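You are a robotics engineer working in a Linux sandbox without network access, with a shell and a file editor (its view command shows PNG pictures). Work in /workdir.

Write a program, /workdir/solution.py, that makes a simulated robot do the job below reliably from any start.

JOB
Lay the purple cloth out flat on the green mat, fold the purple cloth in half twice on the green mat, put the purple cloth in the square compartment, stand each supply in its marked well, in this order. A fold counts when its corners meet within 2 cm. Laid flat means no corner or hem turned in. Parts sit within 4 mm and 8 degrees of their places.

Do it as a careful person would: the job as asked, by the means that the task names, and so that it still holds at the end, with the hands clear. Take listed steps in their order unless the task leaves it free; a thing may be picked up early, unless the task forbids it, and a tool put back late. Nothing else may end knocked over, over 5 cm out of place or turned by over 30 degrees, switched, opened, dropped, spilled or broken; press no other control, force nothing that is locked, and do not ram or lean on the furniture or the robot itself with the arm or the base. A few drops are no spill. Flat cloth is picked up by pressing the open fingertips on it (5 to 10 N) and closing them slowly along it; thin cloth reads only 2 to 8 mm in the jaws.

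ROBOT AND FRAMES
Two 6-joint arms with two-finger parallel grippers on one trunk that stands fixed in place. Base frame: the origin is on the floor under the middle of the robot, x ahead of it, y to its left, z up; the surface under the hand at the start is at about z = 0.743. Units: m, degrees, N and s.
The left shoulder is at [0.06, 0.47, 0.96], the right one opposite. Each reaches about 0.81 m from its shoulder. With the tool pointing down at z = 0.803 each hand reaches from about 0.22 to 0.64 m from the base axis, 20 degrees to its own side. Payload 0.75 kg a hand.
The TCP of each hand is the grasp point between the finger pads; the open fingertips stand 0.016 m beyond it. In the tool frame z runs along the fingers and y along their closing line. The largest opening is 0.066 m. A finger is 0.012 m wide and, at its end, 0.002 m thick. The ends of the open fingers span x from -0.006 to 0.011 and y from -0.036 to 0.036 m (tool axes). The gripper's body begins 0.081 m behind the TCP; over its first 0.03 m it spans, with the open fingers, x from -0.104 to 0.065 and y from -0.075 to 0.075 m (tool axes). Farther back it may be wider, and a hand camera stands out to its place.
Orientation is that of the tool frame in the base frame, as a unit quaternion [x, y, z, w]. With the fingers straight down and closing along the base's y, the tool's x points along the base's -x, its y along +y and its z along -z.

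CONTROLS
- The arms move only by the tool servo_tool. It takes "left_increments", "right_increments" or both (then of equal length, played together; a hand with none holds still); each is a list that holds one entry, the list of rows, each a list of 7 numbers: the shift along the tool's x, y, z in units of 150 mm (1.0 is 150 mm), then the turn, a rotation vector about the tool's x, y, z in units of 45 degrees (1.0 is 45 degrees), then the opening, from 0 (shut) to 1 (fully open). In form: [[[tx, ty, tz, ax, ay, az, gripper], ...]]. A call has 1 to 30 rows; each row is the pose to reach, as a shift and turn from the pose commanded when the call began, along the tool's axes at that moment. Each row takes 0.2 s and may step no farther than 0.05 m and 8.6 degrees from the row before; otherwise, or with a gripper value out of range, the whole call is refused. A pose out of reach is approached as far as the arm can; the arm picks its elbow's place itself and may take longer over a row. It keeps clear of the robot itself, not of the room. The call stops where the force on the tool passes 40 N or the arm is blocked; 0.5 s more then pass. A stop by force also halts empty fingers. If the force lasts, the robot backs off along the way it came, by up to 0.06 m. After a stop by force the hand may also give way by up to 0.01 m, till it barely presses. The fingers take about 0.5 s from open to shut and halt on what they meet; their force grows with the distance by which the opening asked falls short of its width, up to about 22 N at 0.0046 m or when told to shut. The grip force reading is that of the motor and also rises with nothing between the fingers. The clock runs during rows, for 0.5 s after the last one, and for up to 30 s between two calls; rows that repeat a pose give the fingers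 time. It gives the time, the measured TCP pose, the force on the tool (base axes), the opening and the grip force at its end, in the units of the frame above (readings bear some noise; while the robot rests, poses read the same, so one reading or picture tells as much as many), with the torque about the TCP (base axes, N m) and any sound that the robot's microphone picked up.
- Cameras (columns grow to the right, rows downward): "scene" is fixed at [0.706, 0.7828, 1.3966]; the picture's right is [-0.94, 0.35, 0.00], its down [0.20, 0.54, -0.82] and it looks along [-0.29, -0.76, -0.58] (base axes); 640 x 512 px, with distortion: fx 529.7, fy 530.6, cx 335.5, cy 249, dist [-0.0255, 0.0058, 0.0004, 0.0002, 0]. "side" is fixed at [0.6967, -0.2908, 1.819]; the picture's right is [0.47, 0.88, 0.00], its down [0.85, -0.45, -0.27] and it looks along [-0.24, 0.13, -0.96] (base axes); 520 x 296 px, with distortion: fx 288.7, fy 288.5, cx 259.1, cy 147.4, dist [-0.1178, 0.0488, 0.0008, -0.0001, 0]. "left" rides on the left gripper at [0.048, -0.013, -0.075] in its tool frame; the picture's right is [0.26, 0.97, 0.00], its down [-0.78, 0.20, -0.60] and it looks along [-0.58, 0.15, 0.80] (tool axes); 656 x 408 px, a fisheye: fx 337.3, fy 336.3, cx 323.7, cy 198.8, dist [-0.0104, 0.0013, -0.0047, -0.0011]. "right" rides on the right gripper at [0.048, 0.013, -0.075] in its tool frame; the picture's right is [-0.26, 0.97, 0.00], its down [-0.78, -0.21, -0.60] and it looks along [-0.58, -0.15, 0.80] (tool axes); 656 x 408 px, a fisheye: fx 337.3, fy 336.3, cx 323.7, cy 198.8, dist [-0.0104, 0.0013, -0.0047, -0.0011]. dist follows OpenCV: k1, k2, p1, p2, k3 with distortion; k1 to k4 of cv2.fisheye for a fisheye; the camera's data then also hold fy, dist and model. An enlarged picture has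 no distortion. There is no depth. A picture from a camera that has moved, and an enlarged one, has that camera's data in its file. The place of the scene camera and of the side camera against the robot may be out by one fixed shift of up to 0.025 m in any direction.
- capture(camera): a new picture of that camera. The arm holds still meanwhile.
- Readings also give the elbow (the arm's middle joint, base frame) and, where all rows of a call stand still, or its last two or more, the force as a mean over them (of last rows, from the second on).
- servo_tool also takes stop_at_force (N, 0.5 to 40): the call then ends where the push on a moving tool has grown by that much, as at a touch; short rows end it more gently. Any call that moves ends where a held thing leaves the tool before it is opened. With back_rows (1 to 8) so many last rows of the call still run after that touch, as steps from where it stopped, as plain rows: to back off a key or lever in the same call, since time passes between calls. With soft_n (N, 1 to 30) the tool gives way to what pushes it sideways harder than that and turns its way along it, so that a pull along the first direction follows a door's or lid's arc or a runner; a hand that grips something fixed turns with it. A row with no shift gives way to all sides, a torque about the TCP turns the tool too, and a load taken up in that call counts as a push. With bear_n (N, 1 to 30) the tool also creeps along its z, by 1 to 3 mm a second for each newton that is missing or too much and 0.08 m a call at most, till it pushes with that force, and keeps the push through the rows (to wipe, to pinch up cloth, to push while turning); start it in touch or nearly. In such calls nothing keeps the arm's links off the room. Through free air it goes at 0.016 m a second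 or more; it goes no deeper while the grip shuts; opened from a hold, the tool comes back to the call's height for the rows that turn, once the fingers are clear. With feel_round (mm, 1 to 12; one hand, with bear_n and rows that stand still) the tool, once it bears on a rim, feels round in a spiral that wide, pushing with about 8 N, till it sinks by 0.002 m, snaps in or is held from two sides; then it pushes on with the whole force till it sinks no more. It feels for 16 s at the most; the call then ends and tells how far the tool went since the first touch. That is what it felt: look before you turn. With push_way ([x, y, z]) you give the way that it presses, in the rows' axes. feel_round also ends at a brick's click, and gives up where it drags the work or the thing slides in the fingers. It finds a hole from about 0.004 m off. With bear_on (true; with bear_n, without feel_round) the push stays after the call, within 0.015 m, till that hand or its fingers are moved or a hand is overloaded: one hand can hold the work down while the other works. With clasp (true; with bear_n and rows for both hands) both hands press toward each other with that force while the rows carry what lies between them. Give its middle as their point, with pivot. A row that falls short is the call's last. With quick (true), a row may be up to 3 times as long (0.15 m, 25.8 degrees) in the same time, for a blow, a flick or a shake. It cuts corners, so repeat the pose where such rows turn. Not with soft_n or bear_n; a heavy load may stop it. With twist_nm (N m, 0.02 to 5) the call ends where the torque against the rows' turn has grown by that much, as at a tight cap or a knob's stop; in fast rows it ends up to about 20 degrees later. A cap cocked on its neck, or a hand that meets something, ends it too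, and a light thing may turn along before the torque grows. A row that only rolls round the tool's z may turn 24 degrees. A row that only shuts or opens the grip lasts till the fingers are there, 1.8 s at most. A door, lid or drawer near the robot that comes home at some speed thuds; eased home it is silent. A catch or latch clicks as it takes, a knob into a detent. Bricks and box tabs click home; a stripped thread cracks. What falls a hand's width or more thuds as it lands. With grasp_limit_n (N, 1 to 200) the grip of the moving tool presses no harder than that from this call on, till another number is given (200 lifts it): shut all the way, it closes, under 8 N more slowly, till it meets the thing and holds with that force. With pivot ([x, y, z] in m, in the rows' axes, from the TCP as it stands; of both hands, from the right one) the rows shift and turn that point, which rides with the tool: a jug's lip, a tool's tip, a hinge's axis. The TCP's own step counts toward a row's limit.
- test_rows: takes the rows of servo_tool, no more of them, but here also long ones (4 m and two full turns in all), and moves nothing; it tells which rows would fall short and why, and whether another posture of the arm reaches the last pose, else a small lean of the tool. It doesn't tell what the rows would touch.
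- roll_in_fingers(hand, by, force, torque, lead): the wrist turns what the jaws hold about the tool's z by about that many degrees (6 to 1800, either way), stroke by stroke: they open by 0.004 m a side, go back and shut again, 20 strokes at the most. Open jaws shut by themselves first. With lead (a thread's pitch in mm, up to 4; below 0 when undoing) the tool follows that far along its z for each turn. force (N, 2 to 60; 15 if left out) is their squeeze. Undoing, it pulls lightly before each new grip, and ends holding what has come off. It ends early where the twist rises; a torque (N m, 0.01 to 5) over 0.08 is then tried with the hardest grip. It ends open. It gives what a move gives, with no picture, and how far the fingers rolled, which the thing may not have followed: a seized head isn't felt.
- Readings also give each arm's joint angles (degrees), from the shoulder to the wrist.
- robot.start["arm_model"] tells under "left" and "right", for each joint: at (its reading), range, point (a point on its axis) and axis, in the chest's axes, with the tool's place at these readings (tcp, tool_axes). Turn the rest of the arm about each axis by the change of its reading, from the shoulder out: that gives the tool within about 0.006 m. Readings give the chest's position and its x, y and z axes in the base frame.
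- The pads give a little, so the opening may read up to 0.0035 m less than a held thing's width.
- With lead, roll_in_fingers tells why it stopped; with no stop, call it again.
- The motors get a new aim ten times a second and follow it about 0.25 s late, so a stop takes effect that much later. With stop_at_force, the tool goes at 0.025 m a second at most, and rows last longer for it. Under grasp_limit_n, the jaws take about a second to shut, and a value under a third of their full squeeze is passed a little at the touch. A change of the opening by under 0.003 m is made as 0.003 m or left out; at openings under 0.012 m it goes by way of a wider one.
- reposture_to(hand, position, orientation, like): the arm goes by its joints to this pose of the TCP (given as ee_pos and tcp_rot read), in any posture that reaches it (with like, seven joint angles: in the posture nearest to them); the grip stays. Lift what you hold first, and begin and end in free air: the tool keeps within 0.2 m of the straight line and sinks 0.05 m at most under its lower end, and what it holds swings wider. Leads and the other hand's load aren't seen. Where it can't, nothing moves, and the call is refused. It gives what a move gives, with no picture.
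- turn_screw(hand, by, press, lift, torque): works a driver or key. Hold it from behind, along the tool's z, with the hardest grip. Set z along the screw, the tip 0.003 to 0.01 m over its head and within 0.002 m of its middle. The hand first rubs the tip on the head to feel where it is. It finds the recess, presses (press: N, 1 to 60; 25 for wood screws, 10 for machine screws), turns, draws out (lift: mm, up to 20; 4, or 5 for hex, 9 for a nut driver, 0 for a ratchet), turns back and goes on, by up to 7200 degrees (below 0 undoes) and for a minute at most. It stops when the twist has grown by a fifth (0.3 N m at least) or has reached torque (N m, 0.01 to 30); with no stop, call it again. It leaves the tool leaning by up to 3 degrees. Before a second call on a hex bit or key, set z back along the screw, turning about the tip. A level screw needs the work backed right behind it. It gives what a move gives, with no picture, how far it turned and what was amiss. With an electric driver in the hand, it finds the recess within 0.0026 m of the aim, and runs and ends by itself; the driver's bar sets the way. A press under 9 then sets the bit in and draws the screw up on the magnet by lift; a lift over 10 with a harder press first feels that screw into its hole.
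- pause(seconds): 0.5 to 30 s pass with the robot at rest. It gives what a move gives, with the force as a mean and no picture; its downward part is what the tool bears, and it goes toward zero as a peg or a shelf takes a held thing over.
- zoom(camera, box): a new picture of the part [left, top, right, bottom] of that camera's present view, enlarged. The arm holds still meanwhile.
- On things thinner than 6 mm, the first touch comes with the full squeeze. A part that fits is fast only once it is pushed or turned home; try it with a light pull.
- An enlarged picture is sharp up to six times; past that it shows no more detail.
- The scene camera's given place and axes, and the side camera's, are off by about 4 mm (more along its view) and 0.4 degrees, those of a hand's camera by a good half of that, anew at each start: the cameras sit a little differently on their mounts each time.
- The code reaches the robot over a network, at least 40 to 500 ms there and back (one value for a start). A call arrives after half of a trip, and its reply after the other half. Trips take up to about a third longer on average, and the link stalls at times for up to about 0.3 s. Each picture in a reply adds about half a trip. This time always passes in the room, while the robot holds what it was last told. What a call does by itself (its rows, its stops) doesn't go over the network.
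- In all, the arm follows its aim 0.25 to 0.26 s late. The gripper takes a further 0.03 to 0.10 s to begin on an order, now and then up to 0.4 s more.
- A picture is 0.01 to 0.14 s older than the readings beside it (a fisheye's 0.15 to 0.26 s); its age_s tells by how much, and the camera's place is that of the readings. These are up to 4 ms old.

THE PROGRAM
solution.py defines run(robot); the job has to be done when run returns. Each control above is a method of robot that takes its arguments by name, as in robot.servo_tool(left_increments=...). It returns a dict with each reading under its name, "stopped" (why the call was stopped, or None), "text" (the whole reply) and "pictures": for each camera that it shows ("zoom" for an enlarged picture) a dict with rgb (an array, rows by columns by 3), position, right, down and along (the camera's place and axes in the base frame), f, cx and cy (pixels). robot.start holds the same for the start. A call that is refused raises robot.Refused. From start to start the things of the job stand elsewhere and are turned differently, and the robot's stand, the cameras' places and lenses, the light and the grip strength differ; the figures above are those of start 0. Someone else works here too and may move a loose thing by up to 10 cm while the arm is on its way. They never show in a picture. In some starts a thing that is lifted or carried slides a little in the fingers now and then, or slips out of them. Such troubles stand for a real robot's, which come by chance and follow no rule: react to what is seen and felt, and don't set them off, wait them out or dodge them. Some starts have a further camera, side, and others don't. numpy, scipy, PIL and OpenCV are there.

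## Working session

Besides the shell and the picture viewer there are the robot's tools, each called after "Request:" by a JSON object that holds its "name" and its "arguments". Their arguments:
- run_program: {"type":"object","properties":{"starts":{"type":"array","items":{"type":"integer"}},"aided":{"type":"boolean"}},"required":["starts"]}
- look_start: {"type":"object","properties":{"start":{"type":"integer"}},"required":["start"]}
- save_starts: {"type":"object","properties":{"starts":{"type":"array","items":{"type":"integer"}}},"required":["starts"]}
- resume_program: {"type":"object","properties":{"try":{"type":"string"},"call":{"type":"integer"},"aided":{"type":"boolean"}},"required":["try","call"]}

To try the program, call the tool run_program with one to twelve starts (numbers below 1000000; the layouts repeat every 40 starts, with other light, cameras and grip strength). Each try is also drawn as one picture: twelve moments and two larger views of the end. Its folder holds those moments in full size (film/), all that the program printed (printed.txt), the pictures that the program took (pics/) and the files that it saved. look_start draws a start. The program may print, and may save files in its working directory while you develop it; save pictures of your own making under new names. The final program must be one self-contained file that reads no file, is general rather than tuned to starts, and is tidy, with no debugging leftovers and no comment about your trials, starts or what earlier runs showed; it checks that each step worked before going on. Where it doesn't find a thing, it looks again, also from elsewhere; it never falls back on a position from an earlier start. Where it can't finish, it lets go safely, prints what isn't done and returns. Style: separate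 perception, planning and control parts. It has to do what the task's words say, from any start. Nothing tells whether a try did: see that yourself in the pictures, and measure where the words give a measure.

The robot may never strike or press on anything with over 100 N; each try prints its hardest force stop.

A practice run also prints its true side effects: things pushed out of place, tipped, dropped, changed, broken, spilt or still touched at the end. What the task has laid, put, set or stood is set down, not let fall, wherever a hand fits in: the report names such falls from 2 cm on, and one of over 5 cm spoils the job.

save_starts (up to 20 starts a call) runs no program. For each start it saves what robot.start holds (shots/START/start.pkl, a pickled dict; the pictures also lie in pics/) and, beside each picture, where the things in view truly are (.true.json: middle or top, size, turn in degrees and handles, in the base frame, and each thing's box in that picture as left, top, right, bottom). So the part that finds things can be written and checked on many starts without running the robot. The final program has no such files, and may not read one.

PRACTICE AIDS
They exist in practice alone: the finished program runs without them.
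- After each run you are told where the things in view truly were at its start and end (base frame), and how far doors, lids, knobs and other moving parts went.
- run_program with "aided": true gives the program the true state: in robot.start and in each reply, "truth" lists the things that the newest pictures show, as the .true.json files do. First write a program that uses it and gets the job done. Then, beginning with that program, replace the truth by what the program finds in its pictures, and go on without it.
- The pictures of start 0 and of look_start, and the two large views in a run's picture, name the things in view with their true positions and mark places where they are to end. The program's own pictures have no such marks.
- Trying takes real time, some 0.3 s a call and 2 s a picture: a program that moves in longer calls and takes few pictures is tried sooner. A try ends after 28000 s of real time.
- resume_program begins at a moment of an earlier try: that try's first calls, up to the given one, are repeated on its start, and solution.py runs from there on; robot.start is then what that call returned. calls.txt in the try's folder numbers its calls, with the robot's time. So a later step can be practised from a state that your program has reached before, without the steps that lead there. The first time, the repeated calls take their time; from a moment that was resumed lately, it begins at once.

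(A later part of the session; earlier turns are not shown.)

```bash
cd /workdir/dev; wc -l src/*.py harness.py common.py; cat src/10_geometry.py src/20_view.py src/30_cloth_view.py
```

```text
  135 src/10_geometry.py
  252 src/20_view.py
  141 src/30_cloth_view.py
  204 src/35_supply_view.py
  143 src/40_arm.py
  157 src/50_cloth_plan.py
  211 src/60_rig.py
   77 src/70_calibrate.py
  300 src/75_cloth_moves.py
   93 harness.py
   25 common.py
 1738 total
import collections
import itertools
import math
import re

import cv2
import numpy as np
from scipy import ndimage
from scipy.spatial.transform import Rotation

# ======================================================================================
# Geometry
# ======================================================================================

HANDS = ("left", "right")
SIDE = {"left": 1.0, "right": -1.0}
UP = np.array([0.0, 0.0, 1.0])

MAT_Z = 0.743
TABLE_Z = MAT_Z - 0.003
MAT_HALF = np.array([0.20, 0.22])
MAT_CELL = 0.02


class Setback(Exception):
    """A step cannot be completed."""


def unit(v):
    v = np.asarray(v, float)
    return v / (np.linalg.norm(v, axis=-1, keepdims=True) + 1e-12)


def length(v):
    return np.linalg.norm(v, axis=-1)


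def at_height(xy, z):
    xy = np.asarray(xy, float)[..., :2]
    return np.concatenate([xy, np.full(xy.shape[:-1] + (1,), z)], -1)


def heading(degrees):
    a = np.radians(degrees)
    return np.stack([np.cos(a), np.sin(a), np.zeros_like(a)], -1)


def bearing(v):
    return math.degrees(math.atan2(v[1], v[0]))


def wrap(degrees, period=360.0):
    return (degrees + period / 2) % period - period / 2


def across(v):
    """Plane vectors turned a quarter turn anticlockwise."""
    return np.stack([-v[..., 1], v[..., 0]], -1)


def turn(vector):
    return Rotation.from_rotvec(vector).as_matrix()


def turn_vector(matrix):
    return Rotation.from_matrix(matrix).as_rotvec()


def pose(position, axes=None):
    t = np.eye(4)
    t[:3, 3] = position
    if axes is not None:
        t[:3, :3] = axes
    return t


def carry(t, points):
    return np.asarray(points) @ t[:3, :3].T + t[:3, 3]


def shifted(t, shift):
    return pose(t[:3, 3] + shift, t[:3, :3])


def nudge(twist, pivot):
    """The motion that turns by twist[3:] about the pivot and shifts by twist[:3]."""
    r = turn(twist[3:])
    return pose(pivot + twist[:3] - r @ pivot, r)


def twist_between(start, end):
    return np.concatenate([end[:3, 3] - start[:3, 3], turn_vector(end[:3, :3] @ start[:3, :3].T)])


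def tool_axes(yaw=0.0, tilt=0.0, toward=None):
    """Fingers down, the camera facing `yaw`, the tips then swung by `tilt` toward a bearing."""
    down = turn(UP * math.radians(yaw)) @ np.diag([-1.0, 1.0, -1.0])
    way = heading(yaw if toward is None else toward)
    return turn(np.cross(way, UP) * math.radians(tilt)) @ down


def yaw_and_lean(axes):
    """Inverse of tool_axes: the yaw, and the tilt as a level vector in degrees."""
    fingers = axes[:, 2]
    tilt = math.atan2(length(fingers[:2]), -fingers[2])
    way = unit(at_height(fingers, 0.0))
    down = turn(-np.cross(way, UP) * tilt) @ axes
    return bearing(-down[:, 0]), way * math.degrees(tilt)


def box_corners(centre, half):
    return np.asarray(centre)[:2] + np.array([[-1, -1], [1, -1], [1, 1], [-1, 1]]) * half


def robust_fit(residuals, prior, scales, start=None):
    """Gauss-Newton with Cauchy weights and a zero-mean prior (an information matrix).

    Returns the estimate, the information that the data gave, and the residuals.
    """
    x = np.zeros(len(prior)) if start is None else np.array(start, float)
    information = np.zeros_like(prior)
    for scale in scales:
        r = residuals(x)
        slope = np.stack([(residuals(x + e * 1e-6) - r) / 1e-6 for e in np.eye(len(x))], 1)
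        step = np.zeros_like(x)
        for _ in range(6):
            weighted = slope.T / (1 + ((r + slope @ step) / scale) ** 2)
            information = weighted @ slope
            step = -np.linalg.solve(information + prior, weighted @ r + prior @ x)
        x = x + step
    return x, information, residuals(x)


def twist_prior(shift, degrees):
    return np.diag(np.repeat([shift, math.radians(degrees)], 3) ** -2.0)
# ======================================================================================
# Perception: pictures
# ======================================================================================

MAT_COLOUR = np.array([69.0, 110.0, 88.0])


def blur(image, sigma):
    return cv2.GaussianBlur(np.asarray(image, np.float32), (0, 0), sigma)


def disc(radius):
    size = 2 * max(int(round(radius)), 1) + 1
    return cv2.getStructuringElement(cv2.MORPH_ELLIPSE, (size, size))


def morph(mask, operation, radius):
    return cv2.morphologyEx(mask.astype(np.uint8), operation, disc(radius)) > 0


def outlines(mask):
    found = cv2.findContours(mask.astype(np.uint8), cv2.RETR_EXTERNAL, cv2.CHAIN_APPROX_NONE)[0]
    return [c[:, 0].astype(float) for c in sorted(found, key=cv2.contourArea, reverse=True)]


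def sample(image, pixels, outside=None):
    """Bilinear values of a one-channel image; beyond its border `outside`, or the nearest value."""
    return ndimage.map_coordinates(np.asarray(image, np.float32), [pixels[..., 1], pixels[..., 0]], order=1,
                                   mode="nearest" if outside is None else "constant", cval=outside or 0.0)


def snap(image, pixels, normals, reach):
    """Slide pixels along their normals to where the image rises, or its colour changes, most; and by how much."""
    steps = np.arange(-reach - 1, reach + 1.01, 0.25)
    places = pixels[:, None] + steps[None, :, None] * normals[:, None]
    rises = [4 * ndimage.gaussian_filter1d(sample(channel, places), 3, axis=1, order=1, mode="nearest")
             for channel in np.atleast_3d(image).transpose(2, 0, 1)]
    rise = rises[0] if len(rises) == 1 else np.linalg.norm(rises, axis=0)
    best = rise[:, 4:-4].argmax(1) + 4
    before, peak, after = (rise[np.arange(len(best)), best + k] for k in (-1, 0, 1))
    fine = np.clip((after - before) / np.maximum(4 * peak - 2 * before - 2 * after, 1e-9), -1, 1)
    return pixels + normals * (steps[best] + 0.25 * fine)[:, None], peak


class View:
    """A picture with its lens and the camera's pose in the table frame, as given and as corrected."""

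    def __init__(self, picture, frame):
        self.rgb = np.asarray(picture["rgb"], np.float32)
        self.size = np.array(self.rgb.shape[1::-1])
        u, _, vt = np.linalg.svd(np.column_stack([picture["right"], picture["down"], picture["along"]]))
        self.nominal = frame @ pose(picture["position"], u @ vt)
        self.pose = self.nominal
        self.focal = np.array([picture["f"], picture.get("fy", picture["f"])], float)
        self.centre = np.array([picture["cx"], picture["cy"]], float)
        self.fisheye = picture.get("model") == "fisheye"
        self.dist = np.asarray(picture.get("dist", np.zeros(5)), float)

    @property
    def eye(self):
        return self.pose[:3, 3]

    def project(self, points):
        c = (np.asarray(points, float) - self.eye) @ self.pose[:3, :3]
        if self.fisheye:
            r = length(c[..., :2]) + 1e-12
            angle = np.arctan2(r, c[..., 2])
            bend = np.polyval([*self.dist[::-1], 1.0], np.minimum(angle, 1.35) ** 2)
            xy = c[..., :2] * (angle * bend / r)[..., None]
        else:
            x, y = (c[..., k] / np.maximum(c[..., 2], 1e-3) for k in (0, 1))
            k1, k2, p1, p2, k3 = self.dist
            s = np.minimum(x * x + y * y, 2.0)
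            bend = np.polyval([k3, k2, k1, 1.0], s)
            xy = np.stack([x * bend + 2 * p1 * x * y + p2 * (s + 2 * x * x),
                           y * bend + 2 * p2 * x * y + p1 * (s + 2 * y * y)], -1)
        return xy * self.focal + self.centre

    def rays(self, pixels):
        pixels = np.asarray(pixels, float)
        if pixels.size == 0:
            return np.zeros((0, 3))
        lens = np.diag([*self.focal, 1.0])
        lens[:2, 2] = self.centre
        straighten = cv2.fisheye.undistortPoints if self.fisheye else cv2.undistortPoints
        xy = straighten(pixels.reshape(-1, 1, 2).copy(), lens, self.dist).reshape(pixels.shape)
        return unit(at_height(xy, 1.0)) @ self.pose[:3, :3].T

    def on_plane(self, pixels, z):
        return meet_plane(self.eye, self.rays(pixels), z)

    def shows(self, pixels, margin=2):
        return np.all((pixels >= margin) & (pixels <= self.size - 1 - margin), -1)

    def pixel_size(self, point):
        return length(np.asarray(point) - self.eye) / self.focal[0]

    def from_above(self, image, points, outside=0):
        """The image's values at a grid of points in the room."""
        pixels = self.project(points).astype(np.float32)
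        return cv2.remap(np.asarray(image, np.float32), pixels[..., 0], pixels[..., 1], cv2.INTER_LINEAR,
                         borderValue=outside)

    def tints(self, sigma=0.8):
        """Log ratios of red and of blue to green, and the brightest channel."""
        smooth = blur(self.rgb, sigma) + 3
        return np.log(smooth[..., 0] / smooth[..., 1]), np.log(smooth[..., 2] / smooth[..., 1]), smooth.max(-1)


def meet_plane(eye, rays, z):
    return eye + rays * ((z - eye[2]) / np.minimum(rays[..., 2], -0.02))[..., None]


class Grid:
    """A level raster over the table; its columns run along x and its rows along y."""

    def __init__(self, centre, half, step):
        self.low = np.asarray(centre, float)[:2] - half
        self.step = step
        count = np.broadcast_to(np.round(2 * np.asarray(half) / step).astype(int) + 1, 2)
        self.xy = self.place(np.stack(np.meshgrid(np.arange(count[0]), np.arange(count[1])), -1))

    def place(self, cells):
        return self.low + np.asarray(cells) * self.step

    def cell(self, xy):
        return (np.asarray(xy)[..., :2] - self.low) / self.step


# ======================================================================================
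# Perception: the mat and the fingers as calibration targets
# ======================================================================================

# The fingertips' middle in the tool frame, and the edges of a finger that its camera sees in outline.
TIP = np.array([0.0033, 0.0, 0.017])
FINGER_EDGES = np.array([[[0.0110, 0.0098, 0.0017], [0.0087, 0.0034, 0.0143]],
                         [[0.0068, 0.0000, 0.0170], [-0.0002, 0.0000, 0.0170]],
                         [[-0.0024, 0.0002, 0.0148], [-0.0060, 0.0012, 0.0043]]])


def mat_mask(view):
    red, blue, bright = view.tints()
    green = (red < -0.2) & (blue < -0.08) & (blue > red - 0.12)
    if green.any():
        green &= bright > 0.4 * np.percentile(bright[green], 70)
    return morph(morph(green, cv2.MORPH_OPEN, 1), cv2.MORPH_CLOSE, 2)


def colour_gain(view):
    """Channel gains that give the mat its usual colour, or None without enough mat in view."""
    inner = morph(mat_mask(view), cv2.MORPH_ERODE, 3)
    return (MAT_COLOUR / np.median(view.rgb[inner], 0)).astype(np.float32) if inner.sum() > 1000 else None


def find_mat(view):
    """The mat's middle and yaw as this camera has them, or None."""
    grid = Grid([0.5, 0.0], np.array([0.45, 0.6]), 0.002)
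    seen = view.from_above(mat_mask(view), at_height(grid.xy, MAT_Z)) > 0.5
    for outline in outlines(morph(seen, cv2.MORPH_OPEN, 3))[:1]:
        centre, size, yaw = cv2.minAreaRect(outline.astype(np.float32))
        if np.abs(np.sort(size) * grid.step - 2 * MAT_HALF).max() < 0.04:
            return at_height(grid.place(centre), MAT_Z), wrap(yaw, 90.0)
    return None


def mat_border(view, mask):
    """Pixels where the mat ends and the table begins."""
    pixels = np.vstack([np.zeros((0, 2))] + [c[::2] for c in outlines(mask) if len(c) > 40])
    down, right = np.gradient(blur(mask, 2))
    out = -unit(np.stack([sample(right, pixels), sample(down, pixels)], -1))
    red, blue, _ = view.tints()
    level = blur(view.rgb[..., 0], 0.6)
    beyond = pixels + 5 * out
    wood = ((sample(level, beyond) > 1.4 * sample(level, pixels - 4 * out))
            & (sample(red, beyond) > 0.03) & (sample(blue, beyond) < -0.18))
    return snap(level, pixels[wood], out[wood], 3)[0]


def mat_lines(view, mask):
    """Pixels on the crests of the mat's grid lines."""
    level = np.log(view.rgb.sum(-1) + 10)
    dx, dy, xx, yy, xy = (ndimage.gaussian_filter(level, 1.2, order=o, truncate=6)
                          for o in ((0, 1), (1, 0), (0, 2), (2, 0), (1, 1)))
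    bend = (xx + yy) / 2 - np.hypot((xx - yy) / 2, xy)
    angle = 0.5 * np.arctan2(-2 * xy, yy - xx)
    normal = np.stack([np.cos(angle), np.sin(angle)], -1)
    offset = -(dx * normal[..., 0] + dy * normal[..., 1]) / np.minimum(bend, -1e-9)
    crest = morph(mask, cv2.MORPH_ERODE, 6) & (np.abs(offset) < 0.55)
    if crest.any():
        crest &= bend < min(-0.008, 0.5 * np.percentile(bend[crest], 5))
    pixels = np.argwhere(crest)[:, ::-1] + normal[crest] * offset[crest][:, None]
    return pixels[::len(pixels) // 1000 + 1]


def sight_on_mat(view, mat, pivot, prior, use_grid=True):
    """The twist about `pivot` that makes the camera agree with the mat, and its information; or None."""
    mask = mat_mask(view)

    def hits(rays, twist):
        move = nudge(twist, pivot)
        return (meet_plane(carry(move, view.eye), rays @ move[:3, :3].T, MAT_Z) - mat)[:, :2]

    def usable(pixels, coarsest):
        rays = view.rays(pixels)
        grain = (view.eye[2] - MAT_Z) / np.minimum(rays[:, 2], -0.02) ** 2 / view.focal[0]
        return rays[grain < coarsest], grain[grain < coarsest]

    border, border_grain = usable(mat_border(view, mask), 0.005)
    lines, line_grain = usable(mat_lines(view, mask), 0.0016)
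    if len(border) < 40:
        return None

    def off_border(twist):
        return (np.abs(hits(border, twist)) - MAT_HALF).max(1) / border_grain

    def off_lines(twist):
        d = wrap(hits(lines, twist), MAT_CELL)
        return np.where(np.abs(d[:, 0]) < np.abs(d[:, 1]), d[:, 0], d[:, 1]) / line_grain

    def off_both(twist):
        return np.concatenate([0.5 * off_border(twist), off_lines(twist)])

    twist, information, _ = robust_fit(lambda t: 0.3 * off_border(t), prior, (12, 6, 3, 1, 0.5, 0.3))
    if use_grid and len(lines) > 150:
        fine, fine_information, _ = robust_fit(off_both, prior, (4, 2, 1, 0.7, 0.7), twist)
        if np.median(np.abs(off_lines(fine))) < 0.7 and np.percentile(np.abs(off_border(fine)), 85) < 2.5:
            return fine, fine_information
    return (twist, information * 0.1) if np.median(np.abs(off_border(twist))) < 1.0 else None


def camera_seat(shots):
    """How far a hand's camera sits off its nominal place, from (view, tool pose, opening) shots."""
    along = np.linspace(0, 1, 8)[:, None]
    points = np.vstack([a + (b - a) * along for a, b in FINGER_EDGES])
    ways = np.repeat(unit(FINGER_EDGES[:, 1] - FINGER_EDGES[:, 0]), len(along), 0)
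    seat = np.zeros(3)
    for reach in (20, 10, 5, 3):
        marks = []
        for (view, tool, opening), side in itertools.product(shots, (-1, 1)):
            mirror = np.array([1, side, 1])
            edge = (points + [0, opening / 2, 0]) * mirror
            pixels = view.project(carry(tool, edge - seat))
            normals = side * across(unit(view.project(carry(tool, edge - seat + 0.001 * ways * mirror)) - pixels))
            found, rise = snap(np.minimum(view.rgb[..., 1], 130), pixels, normals, reach)
            good = rise > 6
            marks.append((view, tool, edge[good], found[good], normals[good]))

        def misfit(shift):
            return np.concatenate([((v.project(carry(t, e - shift)) - q) * n).sum(1) for v, t, e, q, n in marks])

        seat = robust_fit(misfit, np.eye(3) / 0.003 ** 2, (reach / 3, reach / 6), seat)[0]
    return seat
# ======================================================================================
# Perception: the cloth
# ======================================================================================

CLOTH_SIDE = 0.33
OUTLINE_STEP = 0.002


def cloth_masks(view):
    """Where a picture shows the cloth, and where a dark part of the robot hides the table."""
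    red, blue, bright = view.tints()
    purple = morph((blue > 0.28) & (red > -0.05) & (red < blue + 0.1), cv2.MORPH_OPEN, 1)
    petal = (bright > 95) & (blue > -0.08) & (red > -0.15) & (red < 0.45)
    leaf = (red < 0.02) & (blue < red - 0.25)
    grain = (view.eye[2] - MAT_Z) / view.focal[0]
    cloth = purple | (petal & (ndimage.distance_transform_edt(~purple) * grain < 0.010))
    cloth = morph(cloth | (leaf & morph(cloth, cv2.MORPH_CLOSE, min(0.008 / grain, 20))), cv2.MORPH_CLOSE, 2)
    red, blue, bright = view.tints(1.5)
    dark = ~cloth & (red > -0.15) & (bright < np.where(blue > -0.22, 110, 55))
    return cloth, morph(morph(dark, cv2.MORPH_OPEN, 3), cv2.MORPH_DILATE, 4)


def evenly_spaced(loop, step):
    closed = np.vstack([loop, loop[:1]])
    run = np.append(0.0, np.cumsum(length(np.diff(closed, axis=0))))
    marks = np.arange(0.0, run[-1], step)
    return np.column_stack([np.interp(marks, run, closed[:, k]) for k in (0, 1)])


class Silhouette:
    """The cloth's shape from above, each part taken from the steepest view that shows it."""

    def __init__(self, views, centre, half=0.32, z=MAT_Z + 0.002):
        self.grid = Grid(centre, half, 0.001)
        points = at_height(self.grid.xy, z)
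        vote = np.zeros(points.shape[:2])
        for view in views:
            cloth, hidden = cloth_masks(view)
            says = view.from_above(np.where(hidden, 0.0, 2.0 * cloth - 1), points)
            vote += says * unit(view.eye - points)[..., 2] ** 6
        self.known = vote != 0
        loops = outlines(morph(morph(vote > 0, cv2.MORPH_CLOSE, 4), cv2.MORPH_OPEN, 1))
        self.mask = np.zeros(vote.shape, np.uint8)
        cv2.fillPoly(self.mask, [loop.astype(np.int32) for loop in loops[:1]], 1)
        self.area = self.mask.sum() * self.grid.step ** 2
        self.found = self.area > 0.002
        if self.found:
            self.centre = self.grid.xy[self.mask > 0].mean(0)
            loop = ndimage.gaussian_filter1d(self.grid.place(loops[0][::-1]), 1.0, axis=0, mode="wrap")
            self.outline = evenly_spaced(loop, OUTLINE_STEP)
            self.depths = (ndimage.distance_transform_edt(self.mask)
                           - ndimage.distance_transform_edt(1 - self.mask)) * self.grid.step

    def depth(self, xy):
        """How far inside the outline the points lie."""
        return sample(self.depths, self.grid.cell(np.atleast_2d(xy)))

    def entry(self, xy, inward):
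        """Where a line through the point enters the cloth."""
        line = xy + np.arange(-0.04, 0.16, 0.001)[:, None] * inward
        return line[(self.depth(line) > 0).argmax()]

    def along(self, index, distance=0.0):
        """The outline's point at that distance anticlockwise from the given one."""
        return self.outline[(index + int(round(distance / OUTLINE_STEP))) % len(self.outline)]

    def angles(self, scale):
        """The inner angle at each point of the outline, in degrees."""
        every = np.arange(len(self.outline))
        ahead, behind = (self.along(every, d) - self.outline for d in (scale, -scale))
        return np.degrees(np.arctan2((across(ahead) * behind).sum(1), (ahead * behind).sum(1))) % 360

    def tips(self):
        """Indices of the outline's pointed places."""
        angles = (self.angles(0.016) + self.angles(0.036)) / 2
        return np.flatnonzero((angles == ndimage.minimum_filter1d(angles, 21, mode="wrap")) & (angles < 150))

    def stretch(self, first, last):
        """The outline from one index anticlockwise to another."""
        return self.along(first + np.arange((last - first) % len(self.outline) + 1))

    def quadrangle(self):
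        """The corners of four straight edges fitted to the outline: near left, near right, far right, far left."""
        corners = cv2.boxPoints(cv2.minAreaRect((self.outline * 1000).astype(np.float32))).astype(float) / 1000
        for _ in range(2):
            inward = across(unit(np.roll(corners, -1, 0) - corners))
            nearest = ((self.outline[:, None] - corners) * inward).sum(-1).argmin(1)
            if np.bincount(nearest, minlength=4).min() < 8:
                break
            lines = np.array([cv2.fitLine(self.outline[nearest == k] * 1000, cv2.DIST_HUBER, 1.0, 0.01, 0.001)[:, 0]
                              for k in range(4)], float)
            normals = across(lines[:, :2])
            if np.abs((normals * inward).sum(1)).min() < 0.95:
                break
            offsets = (normals * lines[:, 2:]).sum(1) / 1000
            corners = np.array([np.linalg.solve(normals[[k - 1, k]], offsets[[k - 1, k]]) for k in range(4)])
        return np.roll(corners, -int(unit(np.roll(corners, -1, 0) - corners)[:, 1].argmin()), 0)

    def sides(self):
        corners = self.quadrangle()
        return length(np.roll(corners, -1, 0) - corners)

    def faults(self):
        """For each corner of the quadrangle and each edge after it: how far the outline strays from it."""
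        corners = self.quadrangle()
        edges = [np.abs(self.depth(np.linspace(corners[k], corners[(k + 1) % 4], 40)[4:-4])).max() for k in range(4)]
        return length(self.outline[:, None] - corners).min(0), np.array(edges)

    def agrees_with(self, view, point):
        """Whether a hand's picture shows the cloth round the point where this silhouette has it."""
        places = Grid(point, 0.07, 0.003).xy.reshape(-1, 2)
        pixels = view.project(at_height(places, point[2] + 0.003))
        cloth, hidden = (sample(mask, pixels) > 0.5 for mask in cloth_masks(view))
        depth = self.depth(places)
        telling = view.shows(pixels) & ~hidden & (np.abs(depth) > 0.012)
        return (cloth != (depth > 0))[telling].sum() <= 0.2 * telling.sum()


def edge_offset(view, point, inward, reach=0.03):
    """How far from the point, along `inward`, a hand's picture has the cloth's edge; or None."""
    cloth, hidden = cloth_masks(view)
    steps, found = np.arange(-reach, reach, 0.0005), []
    for aside in np.linspace(-0.006, 0.006, 5):
        pixels = view.project(point + aside * np.cross(inward, UP) + steps[:, None] * inward)
        first = (sample(cloth, pixels, 0.0) > 0.5).argmax()
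        if first > 3 and sample(hidden, pixels[first - 3:first], 1.0).max() < 0.5:
            found.append(steps[first])
    return np.median(found) if found else None


def corner_ahead(view, point, ahead, aside):
    """The cloth's corner that lies farthest ahead of the point and to one side, from a hand's picture; or None."""
    cloth, hidden = cloth_masks(view)
    pixels = np.vstack([np.zeros((0, 2))] + [loop for loop in outlines(cloth) if len(loop) > 60])
    offsets = view.on_plane(pixels, point[2]) - point
    near = (offsets @ ahead > 0.008) & (length(offsets) < 0.17)
    if not near.any():
        return None
    best = np.where(near, offsets @ (ahead + aside), -1.0).argmax()
    clear = view.shows(pixels[best], 4) and sample(morph(hidden, cv2.MORPH_DILATE, 3), pixels[[best]])[0] < 0.5
    return point + offsets[best] if clear else None
```

```bash
cd /workdir/dev; cat src/40_arm.py src/50_cloth_plan.py
```

```text
# ======================================================================================
# Planning: the arms' kinematics and reach
# ======================================================================================

FULL_OPENING = 0.066
LOWEST_ELBOW = math.radians(12.5)

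# Spheres that cover the gripper: the centre from the fingertips in tool axes, and the radius.
HAND_SPHERES = np.array([[0.0, 0.0, -0.035, 0.028], [0.0, 0.035, -0.075, 0.025], [0.0, -0.035, -0.075, 0.025],
                         [0.0, 0.05, -0.125, 0.035], [0.0, -0.05, -0.125, 0.035], [-0.08, 0.0, -0.125, 0.035],
                         [0.04, 0.0, -0.11, 0.03], [0.0, 0.0, -0.165, 0.045], [0.0, 0.0, -0.215, 0.04]])


class Arm:
    """One arm's geometry, and a learnt model of how its true pose differs from its readings."""

    def __init__(self, model, chest):
        points = carry(chest, np.array(model["point"]))
        self.shoulder = points[1]
        self.upper = length(points[3] - points[1])
        self.fore = length(points[5] - points[3])
        self.hand = length(carry(chest, np.array(model["tcp"])) - points[5])
        self.reach = self.upper + self.fore - 0.014
        self.tip = pose(TIP)
        self.information = np.eye(18)
        self.error = np.zeros(18)

    def jacobian(self, tool):
        """The tool's twist per radian of each joint, in the elbow-up posture."""
        wrist = tool[:3, 3] - self.hand * tool[:3, 2]
        out = wrist - self.shoulder
        span = min(length(out), self.upper + self.fore - 0.004)
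        hinge = unit(np.cross(UP, out))
        rise = math.acos((span ** 2 + self.upper ** 2 - self.fore ** 2) / (2 * span * self.upper))
        elbow = self.shoulder + turn(-hinge * rise) @ unit(out) * self.upper
        forearm = unit(wrist - elbow)
        axes = np.array([UP, hinge, hinge, forearm, unit(np.cross(forearm, tool[:3, 2])), tool[:3, 2]])
        pivots = np.array([self.shoulder, self.shoulder, elbow, wrist, wrist, wrist])
        return np.vstack([np.cross(axes, tool[:3, 3] - pivots).T, axes.T])

    def error_basis(self, tool):
        """Twists from one standard deviation of each joint offset, tool offset and base offset."""
        zero, one, axes = np.zeros((3, 3)), np.eye(3), tool[:3, :3]
        lever = np.cross(one, tool[:3, 3] - self.shoulder).T
        return np.hstack([self.jacobian(tool) * [0.01, 0.01, 0.015, 0.04, 0.03, 0.04],
                          np.vstack([axes, zero]) * 0.005, np.vstack([zero, axes]) * 0.01,
                          np.vstack([one, zero]) * 0.02, np.vstack([lever, one]) * 0.015])

    def correction(self, reading):
        return nudge(self.error_basis(reading) @ self.error, reading[:3, 3])

    def certainty(self, reading):
        basis = self.error_basis(reading)
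        spread = basis @ np.linalg.solve(self.information, basis.T)
        return np.linalg.inv(spread + np.linalg.inv(twist_prior(0.001, 0.2)))

    def learn(self, reading, twist, information):
        """Take in a sighting that found the corrected pose still off by `twist`."""
        basis = self.error_basis(reading)
        total = twist_between(reading, nudge(twist, reading[:3, 3]) @ self.correction(reading) @ reading)
        noise = np.linalg.inv(information + twist_prior(0.1, 20)) + np.linalg.inv(twist_prior(0.00025, 0.06))
        weighted = basis.T @ np.linalg.inv(noise)
        self.information += weighted @ basis
        self.error += np.linalg.solve(self.information, weighted @ (total - basis @ self.error))

    def tips_at(self, reading):
        return self.correction(reading) @ reading @ self.tip

    def reading_for(self, tips):
        tool = tips @ np.linalg.inv(self.tip)
        reading = tool
        for _ in range(3):
            reading = np.linalg.inv(self.correction(reading)) @ tool
        return reading

    def azimuth(self, point):
        return bearing(np.asarray(point)[:2] - self.shoulder[:2])

    def wrist(self, tips):
        """Where the joint readings have the wrist at this fingertip pose."""
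        return carry(self.reading_for(tips), [0.0, 0.0, -self.hand])

    def slack(self, wrists):
        """How much farther out the wrist could be, given the arm's length and the shoulder's range."""
        out = wrists - self.shoulder
        r, z = length(out[..., :2]), out[..., 2]
        from_elbow = np.hypot(r - self.upper * math.cos(LOWEST_ELBOW), z - self.upper * math.sin(LOWEST_ELBOW))
        low = z < r * math.tan(LOWEST_ELBOW)
        return np.minimum(self.reach - np.hypot(r, z), np.where(low, self.fore - from_elbow, 1.0))

    def within_reach(self, tips, toward=None, most=80.0):
        """The pose with its tips swung toward a bearing just as far as the reach demands; or None."""
        point, wrist = tips[:3, 3], self.wrist(tips)
        if self.slack(wrist) >= -0.002:
            return tips
        hinge = np.cross(heading(self.azimuth(point) if toward is None else toward), UP)
        swings = turn(np.radians(np.arange(0.0, most + 0.1, 0.5))[:, None] * hinge)
        backs = swings @ tips[:3, 2] * -(self.hand + TIP[2])
        best = 0
        for _ in range(2):
            best = np.minimum(self.slack(wrist + backs - backs[best]), 0.0).argmax()
            swung = pose(point, swings[best] @ tips[:3, :3])
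            wrist = self.wrist(swung)
        return swung if self.slack(wrist) >= -0.002 else None

    def reaching(self, point, yaw=None, least_tilt=0.0):
        """A fingertip pose in free air, at the point or else as near to it as the arm gets."""
        outward = self.azimuth(point)
        axes = tool_axes(outward if yaw is None else yaw, least_tilt, outward)
        most = np.interp(point[2] - MAT_Z, [0.0, 0.12], [42.0, 68.0]) - least_tilt
        for short in np.arange(0.0, 0.5, 0.005):
            found = self.within_reach(pose(point - short * heading(outward), axes), most=max(most, 0.0))
            if found is not None:
                return found
        raise Setback("a place is out of reach")

    def sweep(self, start, end, count):
        """Poses on the straight way between two, within reach and with the wrist rolling within its range."""
        ends = []
        for t in (start, end):
            yaw, lean = yaw_and_lean(t[:3, :3])
            outward = self.azimuth(t[:3, 3])
            ends.append(np.array([*t[:3, 3], outward + wrap(yaw - outward), *lean[:2]]))
        way = [pose(v[:3], tool_axes(v[3], length(v[4:]), bearing(v[4:]))) for v in np.linspace(*ends, count + 1)[1:]]
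        swung = [self.within_reach(t, most=30.0) for t in way[:-1]]
        return [t if s is None else s for t, s in zip(way, swung)] + [end]

    def spheres(self, tips):
        """Spheres that cover the gripper and the forearm."""
        wrist = carry(tips, HAND_SPHERES[-1, :3])
        back = unit(0.3 * UP - heading(self.azimuth(wrist)))
        centres = np.vstack([carry(tips, HAND_SPHERES[:, :3]), wrist + np.outer([0.06, 0.12, 0.18, 0.24], back)])
        return centres, np.append(HAND_SPHERES[:, 3], [0.04] * 4)

    def room_from_platform(self, tips):
        """The gripper's distance from the platform that carries the arms."""
        beyond = carry(self.reading_for(tips) @ self.tip, HAND_SPHERES[:, :3]) - self.shoulder - [0.11, 0.0, -0.125]
        return (length(np.maximum(beyond[:, ::2], 0.0)) - HAND_SPHERES[:, 3]).min()


def room_between(arms, poses):
    (a, a_radii), (b, b_radii) = (arms[h].spheres(poses[h]) for h in HANDS)
    return (length(a[:, None] - b) - a_radii[:, None] - b_radii).min()
# ======================================================================================
# Planning: holds on the cloth and the ways to lay it
# ======================================================================================
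# A hold is a dict from hand to fingertip pose.
#
# In a nip one fingertip presses on the cloth `bite` inside its edge, and the other sweeps up to it along
# `way`: the hem then stands up flat between the jaws. `tips` is the level pose with the tips on the edge.
Nip = collections.namedtuple("Nip", "tips way bite layers")

NIP_BITE = 0.019
FLAP = 0.012
CORNER_INSET = 0.017
HAND_ROOM = 0.02
PLATFORM_ROOM = 0.006
MOST_ROLL = 150.0
FARTHEST_HANG = 0.72


def work_centre(mat):
    """The place on the mat for the open cloth that both arms reach best."""
    return np.array([np.clip(0.46, mat[0] - 0.022, mat[0] + 0.026), mat[1] + 0.02, MAT_Z])


def middle_of(hold):
    return np.mean([tips[:3, 3] for tips in hold.values()], 0)


def line_of(hold):
    """From the right hand's fingertips to the left hand's."""
    return at_height(hold["left"][:3, 3] - hold["right"][:3, 3], 0.0)


def moved(hold, shift):
    return {h: shifted(tips, shift) for h, tips in hold.items()}


def placed(hold, middle, swing):
    """The hold moved to a new middle and turned by so many degrees."""
    move = nudge(np.append(middle - middle_of(hold), UP * math.radians(swing)), middle_of(hold))
    return {h: move @ tips for h, tips in hold.items()}


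def widened(hold, extra):
    return {h: shifted(tips, SIDE[h] * unit(line_of(hold)) * extra / 2) for h, tips in hold.items()}


def reachable(arms, hold):
    """The poses in free air, each swung outward if the reach demands it."""
    swung = {h: arms[h].within_reach(tips, most=70.0) for h, tips in hold.items()}
    return {h: arms[h].reaching(tips[:3, 3], yaw_and_lean(tips[:3, :3])[0]) if swung[h] is None else swung[h]
            for h, tips in hold.items()}


def level_pose(arm, point, yaw, least_tilt=0.0):
    """A pose with both fingertips at the point's height that the arm reaches, clear of its platform; or None."""
    outward = arm.azimuth(point)
    tips = arm.within_reach(pose(point, tool_axes(yaw, least_tilt)), outward + wrap(yaw - outward, 180.0),
                            43.0 - least_tilt)
    return tips if tips is not None and arm.room_from_platform(tips) > PLATFORM_ROOM else None


def nip_options(arm, point, inward, bite=NIP_BITE, layers=1, least_tilt=0.0):
    """(cost, nip) for a point on the cloth's edge, the most upright and square to the edge first."""
    options = []
    for quarter, skew in itertools.product((90, -90), (0, 10, -10, 20, -20, 32, -32, 46, -46, 65, -65)):
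        way, outward = heading(bearing(inward) + skew), arm.azimuth(point)
        depth = bite / math.cos(math.radians(min(abs(skew), 40)))
        roll = abs(wrap(bearing(way) + quarter - outward))
        if roll < MOST_ROLL:
            farthest = point + way * (depth if way @ heading(outward) > 0 else 0.3 * depth)
            tips = level_pose(arm, farthest, bearing(way) + quarter, least_tilt)
            if tips is not None:
                tilt = length(yaw_and_lean(tips[:3, :3])[1])
                options.append(((skew / 28) ** 2 + (tilt / 30) ** 2 + roll / 600,
                                Nip(pose(point, tips[:3, :3]), way, depth, layers)))
    return sorted(options, key=lambda option: option[0])


def closed(nips):
    """The hold in which the nips end."""
    return {h: shifted(nip.tips, nip.way * nip.bite) for h, nip in nips.items()}


def best_pair(arms, options, room=HAND_ROOM):
    """The cheapest nips for both hands that keep them clear of each other; or None."""
    for pair in sorted(itertools.product(*options), key=lambda pair: pair[0][0] + pair[1][0]):
        nips = {h: nip for h, (_, nip) in zip(HANDS, pair)}
        if min(room_between(arms, hold) for hold in (closed(nips), {h: n.tips for h, n in nips.items()})) > room:
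            return nips
    return None


def edge_options(arm, shape, index, distance, bite, z=MAT_Z):
    """Nip options at that distance along the outline from one of its points."""
    inward = across(unit(shape.along(index, distance + 0.014) - shape.along(index, distance - 0.014)))
    return nip_options(arm, at_height(shape.along(index, distance), z), inward, bite)


def single_nip(arms, shape, index, bite, hands=HANDS, z=MAT_Z):
    """The better hand's nip beside a tip of the outline; or None."""
    options = [(cost - 2 * SIDE[h] * shape.outline[index, 1], {h: nip}) for h in hands for sense in (1, -1)
               for cost, nip in edge_options(arms[h], shape, index, sense * bite, bite, z)[:1]]
    return min(options, key=lambda option: option[0])[1] if options else None


def double_nip(arms, shape, spots, bite):
    """Nips at two spots (a tip's index and a distance from it), and each hand's yaw for the taut edge; or None."""
    spots = sorted(spots, key=lambda spot: -shape.along(*spot)[1])
    runs = {h: bearing(shape.along(k, d + 0.02 * np.sign(d)) - shape.along(k, d - 0.014 * np.sign(d)))
            for h, (k, d) in zip(HANDS, spots)}
    nips = best_pair(arms, [edge_options(arms[h], shape, *spot, bite) for h, spot in zip(HANDS, spots)])
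    if nips is None:
        return None
    return nips, {h: -90 * SIDE[h] * np.sign(-nip.tips[:3, 0] @ heading(runs[h])) for h, nip in nips.items()}


def likely_hems(shape):
    """(log odds, first, last) that the outline runs along one hem between two of its tips, the likeliest first."""
    angles, found = shape.angles(0.016), []
    for pair in itertools.combinations(shape.tips(), 2):
        spots = shape.outline[list(pair)]
        chord, normal = length(spots[1] - spots[0]) / CLOTH_SIDE, across(unit(spots[1] - spots[0]))
        bulge, ends = min((np.abs((shape.stretch(*ends) - spots[0]) @ normal).max(), ends)
                          for ends in (pair, pair[::-1]))
        blunt = np.maximum(angles[list(pair)] - 95, 0).sum()
        found.append((24 * abs((shape.centre - spots[0]) @ normal) - 5 * bulge - 0.038 * blunt - 0.7
                      - 4 * max(0.93 - chord, 0) - 28 * max(chord - 1.02, 0.5 - chord, 0), *ends))
    return sorted(found, reverse=True)


def farthest_pair(shape):
    """Indices of the outline's two points farthest apart, the one nearer to the robot first."""
    apart = length(shape.outline[:, None] - shape.outline)
    return sorted(np.unravel_index(apart.argmax(), apart.shape), key=lambda k: shape.outline[k, 0])


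def squared_up(arms, hold, yaws, middle, share):
    """The hold moved to a new middle, and turned by that share toward lying along y with the given yaws."""
    poses = placed(hold, middle, share * wrap(90 - bearing(line_of(hold))))
    for h, tips in hold.items():
        outward = arms[h].azimuth(tips[:3, 3])
        yaw = outward + wrap(yaw_and_lean(tips[:3, :3])[0] - outward)
        poses[h] = pose(poses[h][:3, 3], tool_axes(yaw + share * (yaws[h] - yaw)))
    return poses


def draping(end, way, drop, run):
    """Holds that draw cloth, hanging `drop` long, over the table along `way` and down to the end poses."""
    knee = 0.82 * drop
    return [moved(end, UP * height - way * back)
            for back, height in ((run, drop + 0.025), (run - 0.02, drop), (min(knee + 0.02, run - 0.05), knee),
                                 (0.04, 0.035), (0.0, 0.0))]


def end_options(arm, corner, other, inward, inset=CORNER_INSET, **kind):
    """Nip options on the edge between two corners, beside the first."""
    return nip_options(arm, at_height(corner + inset * unit(other - corner), MAT_Z), inward, **kind)
```

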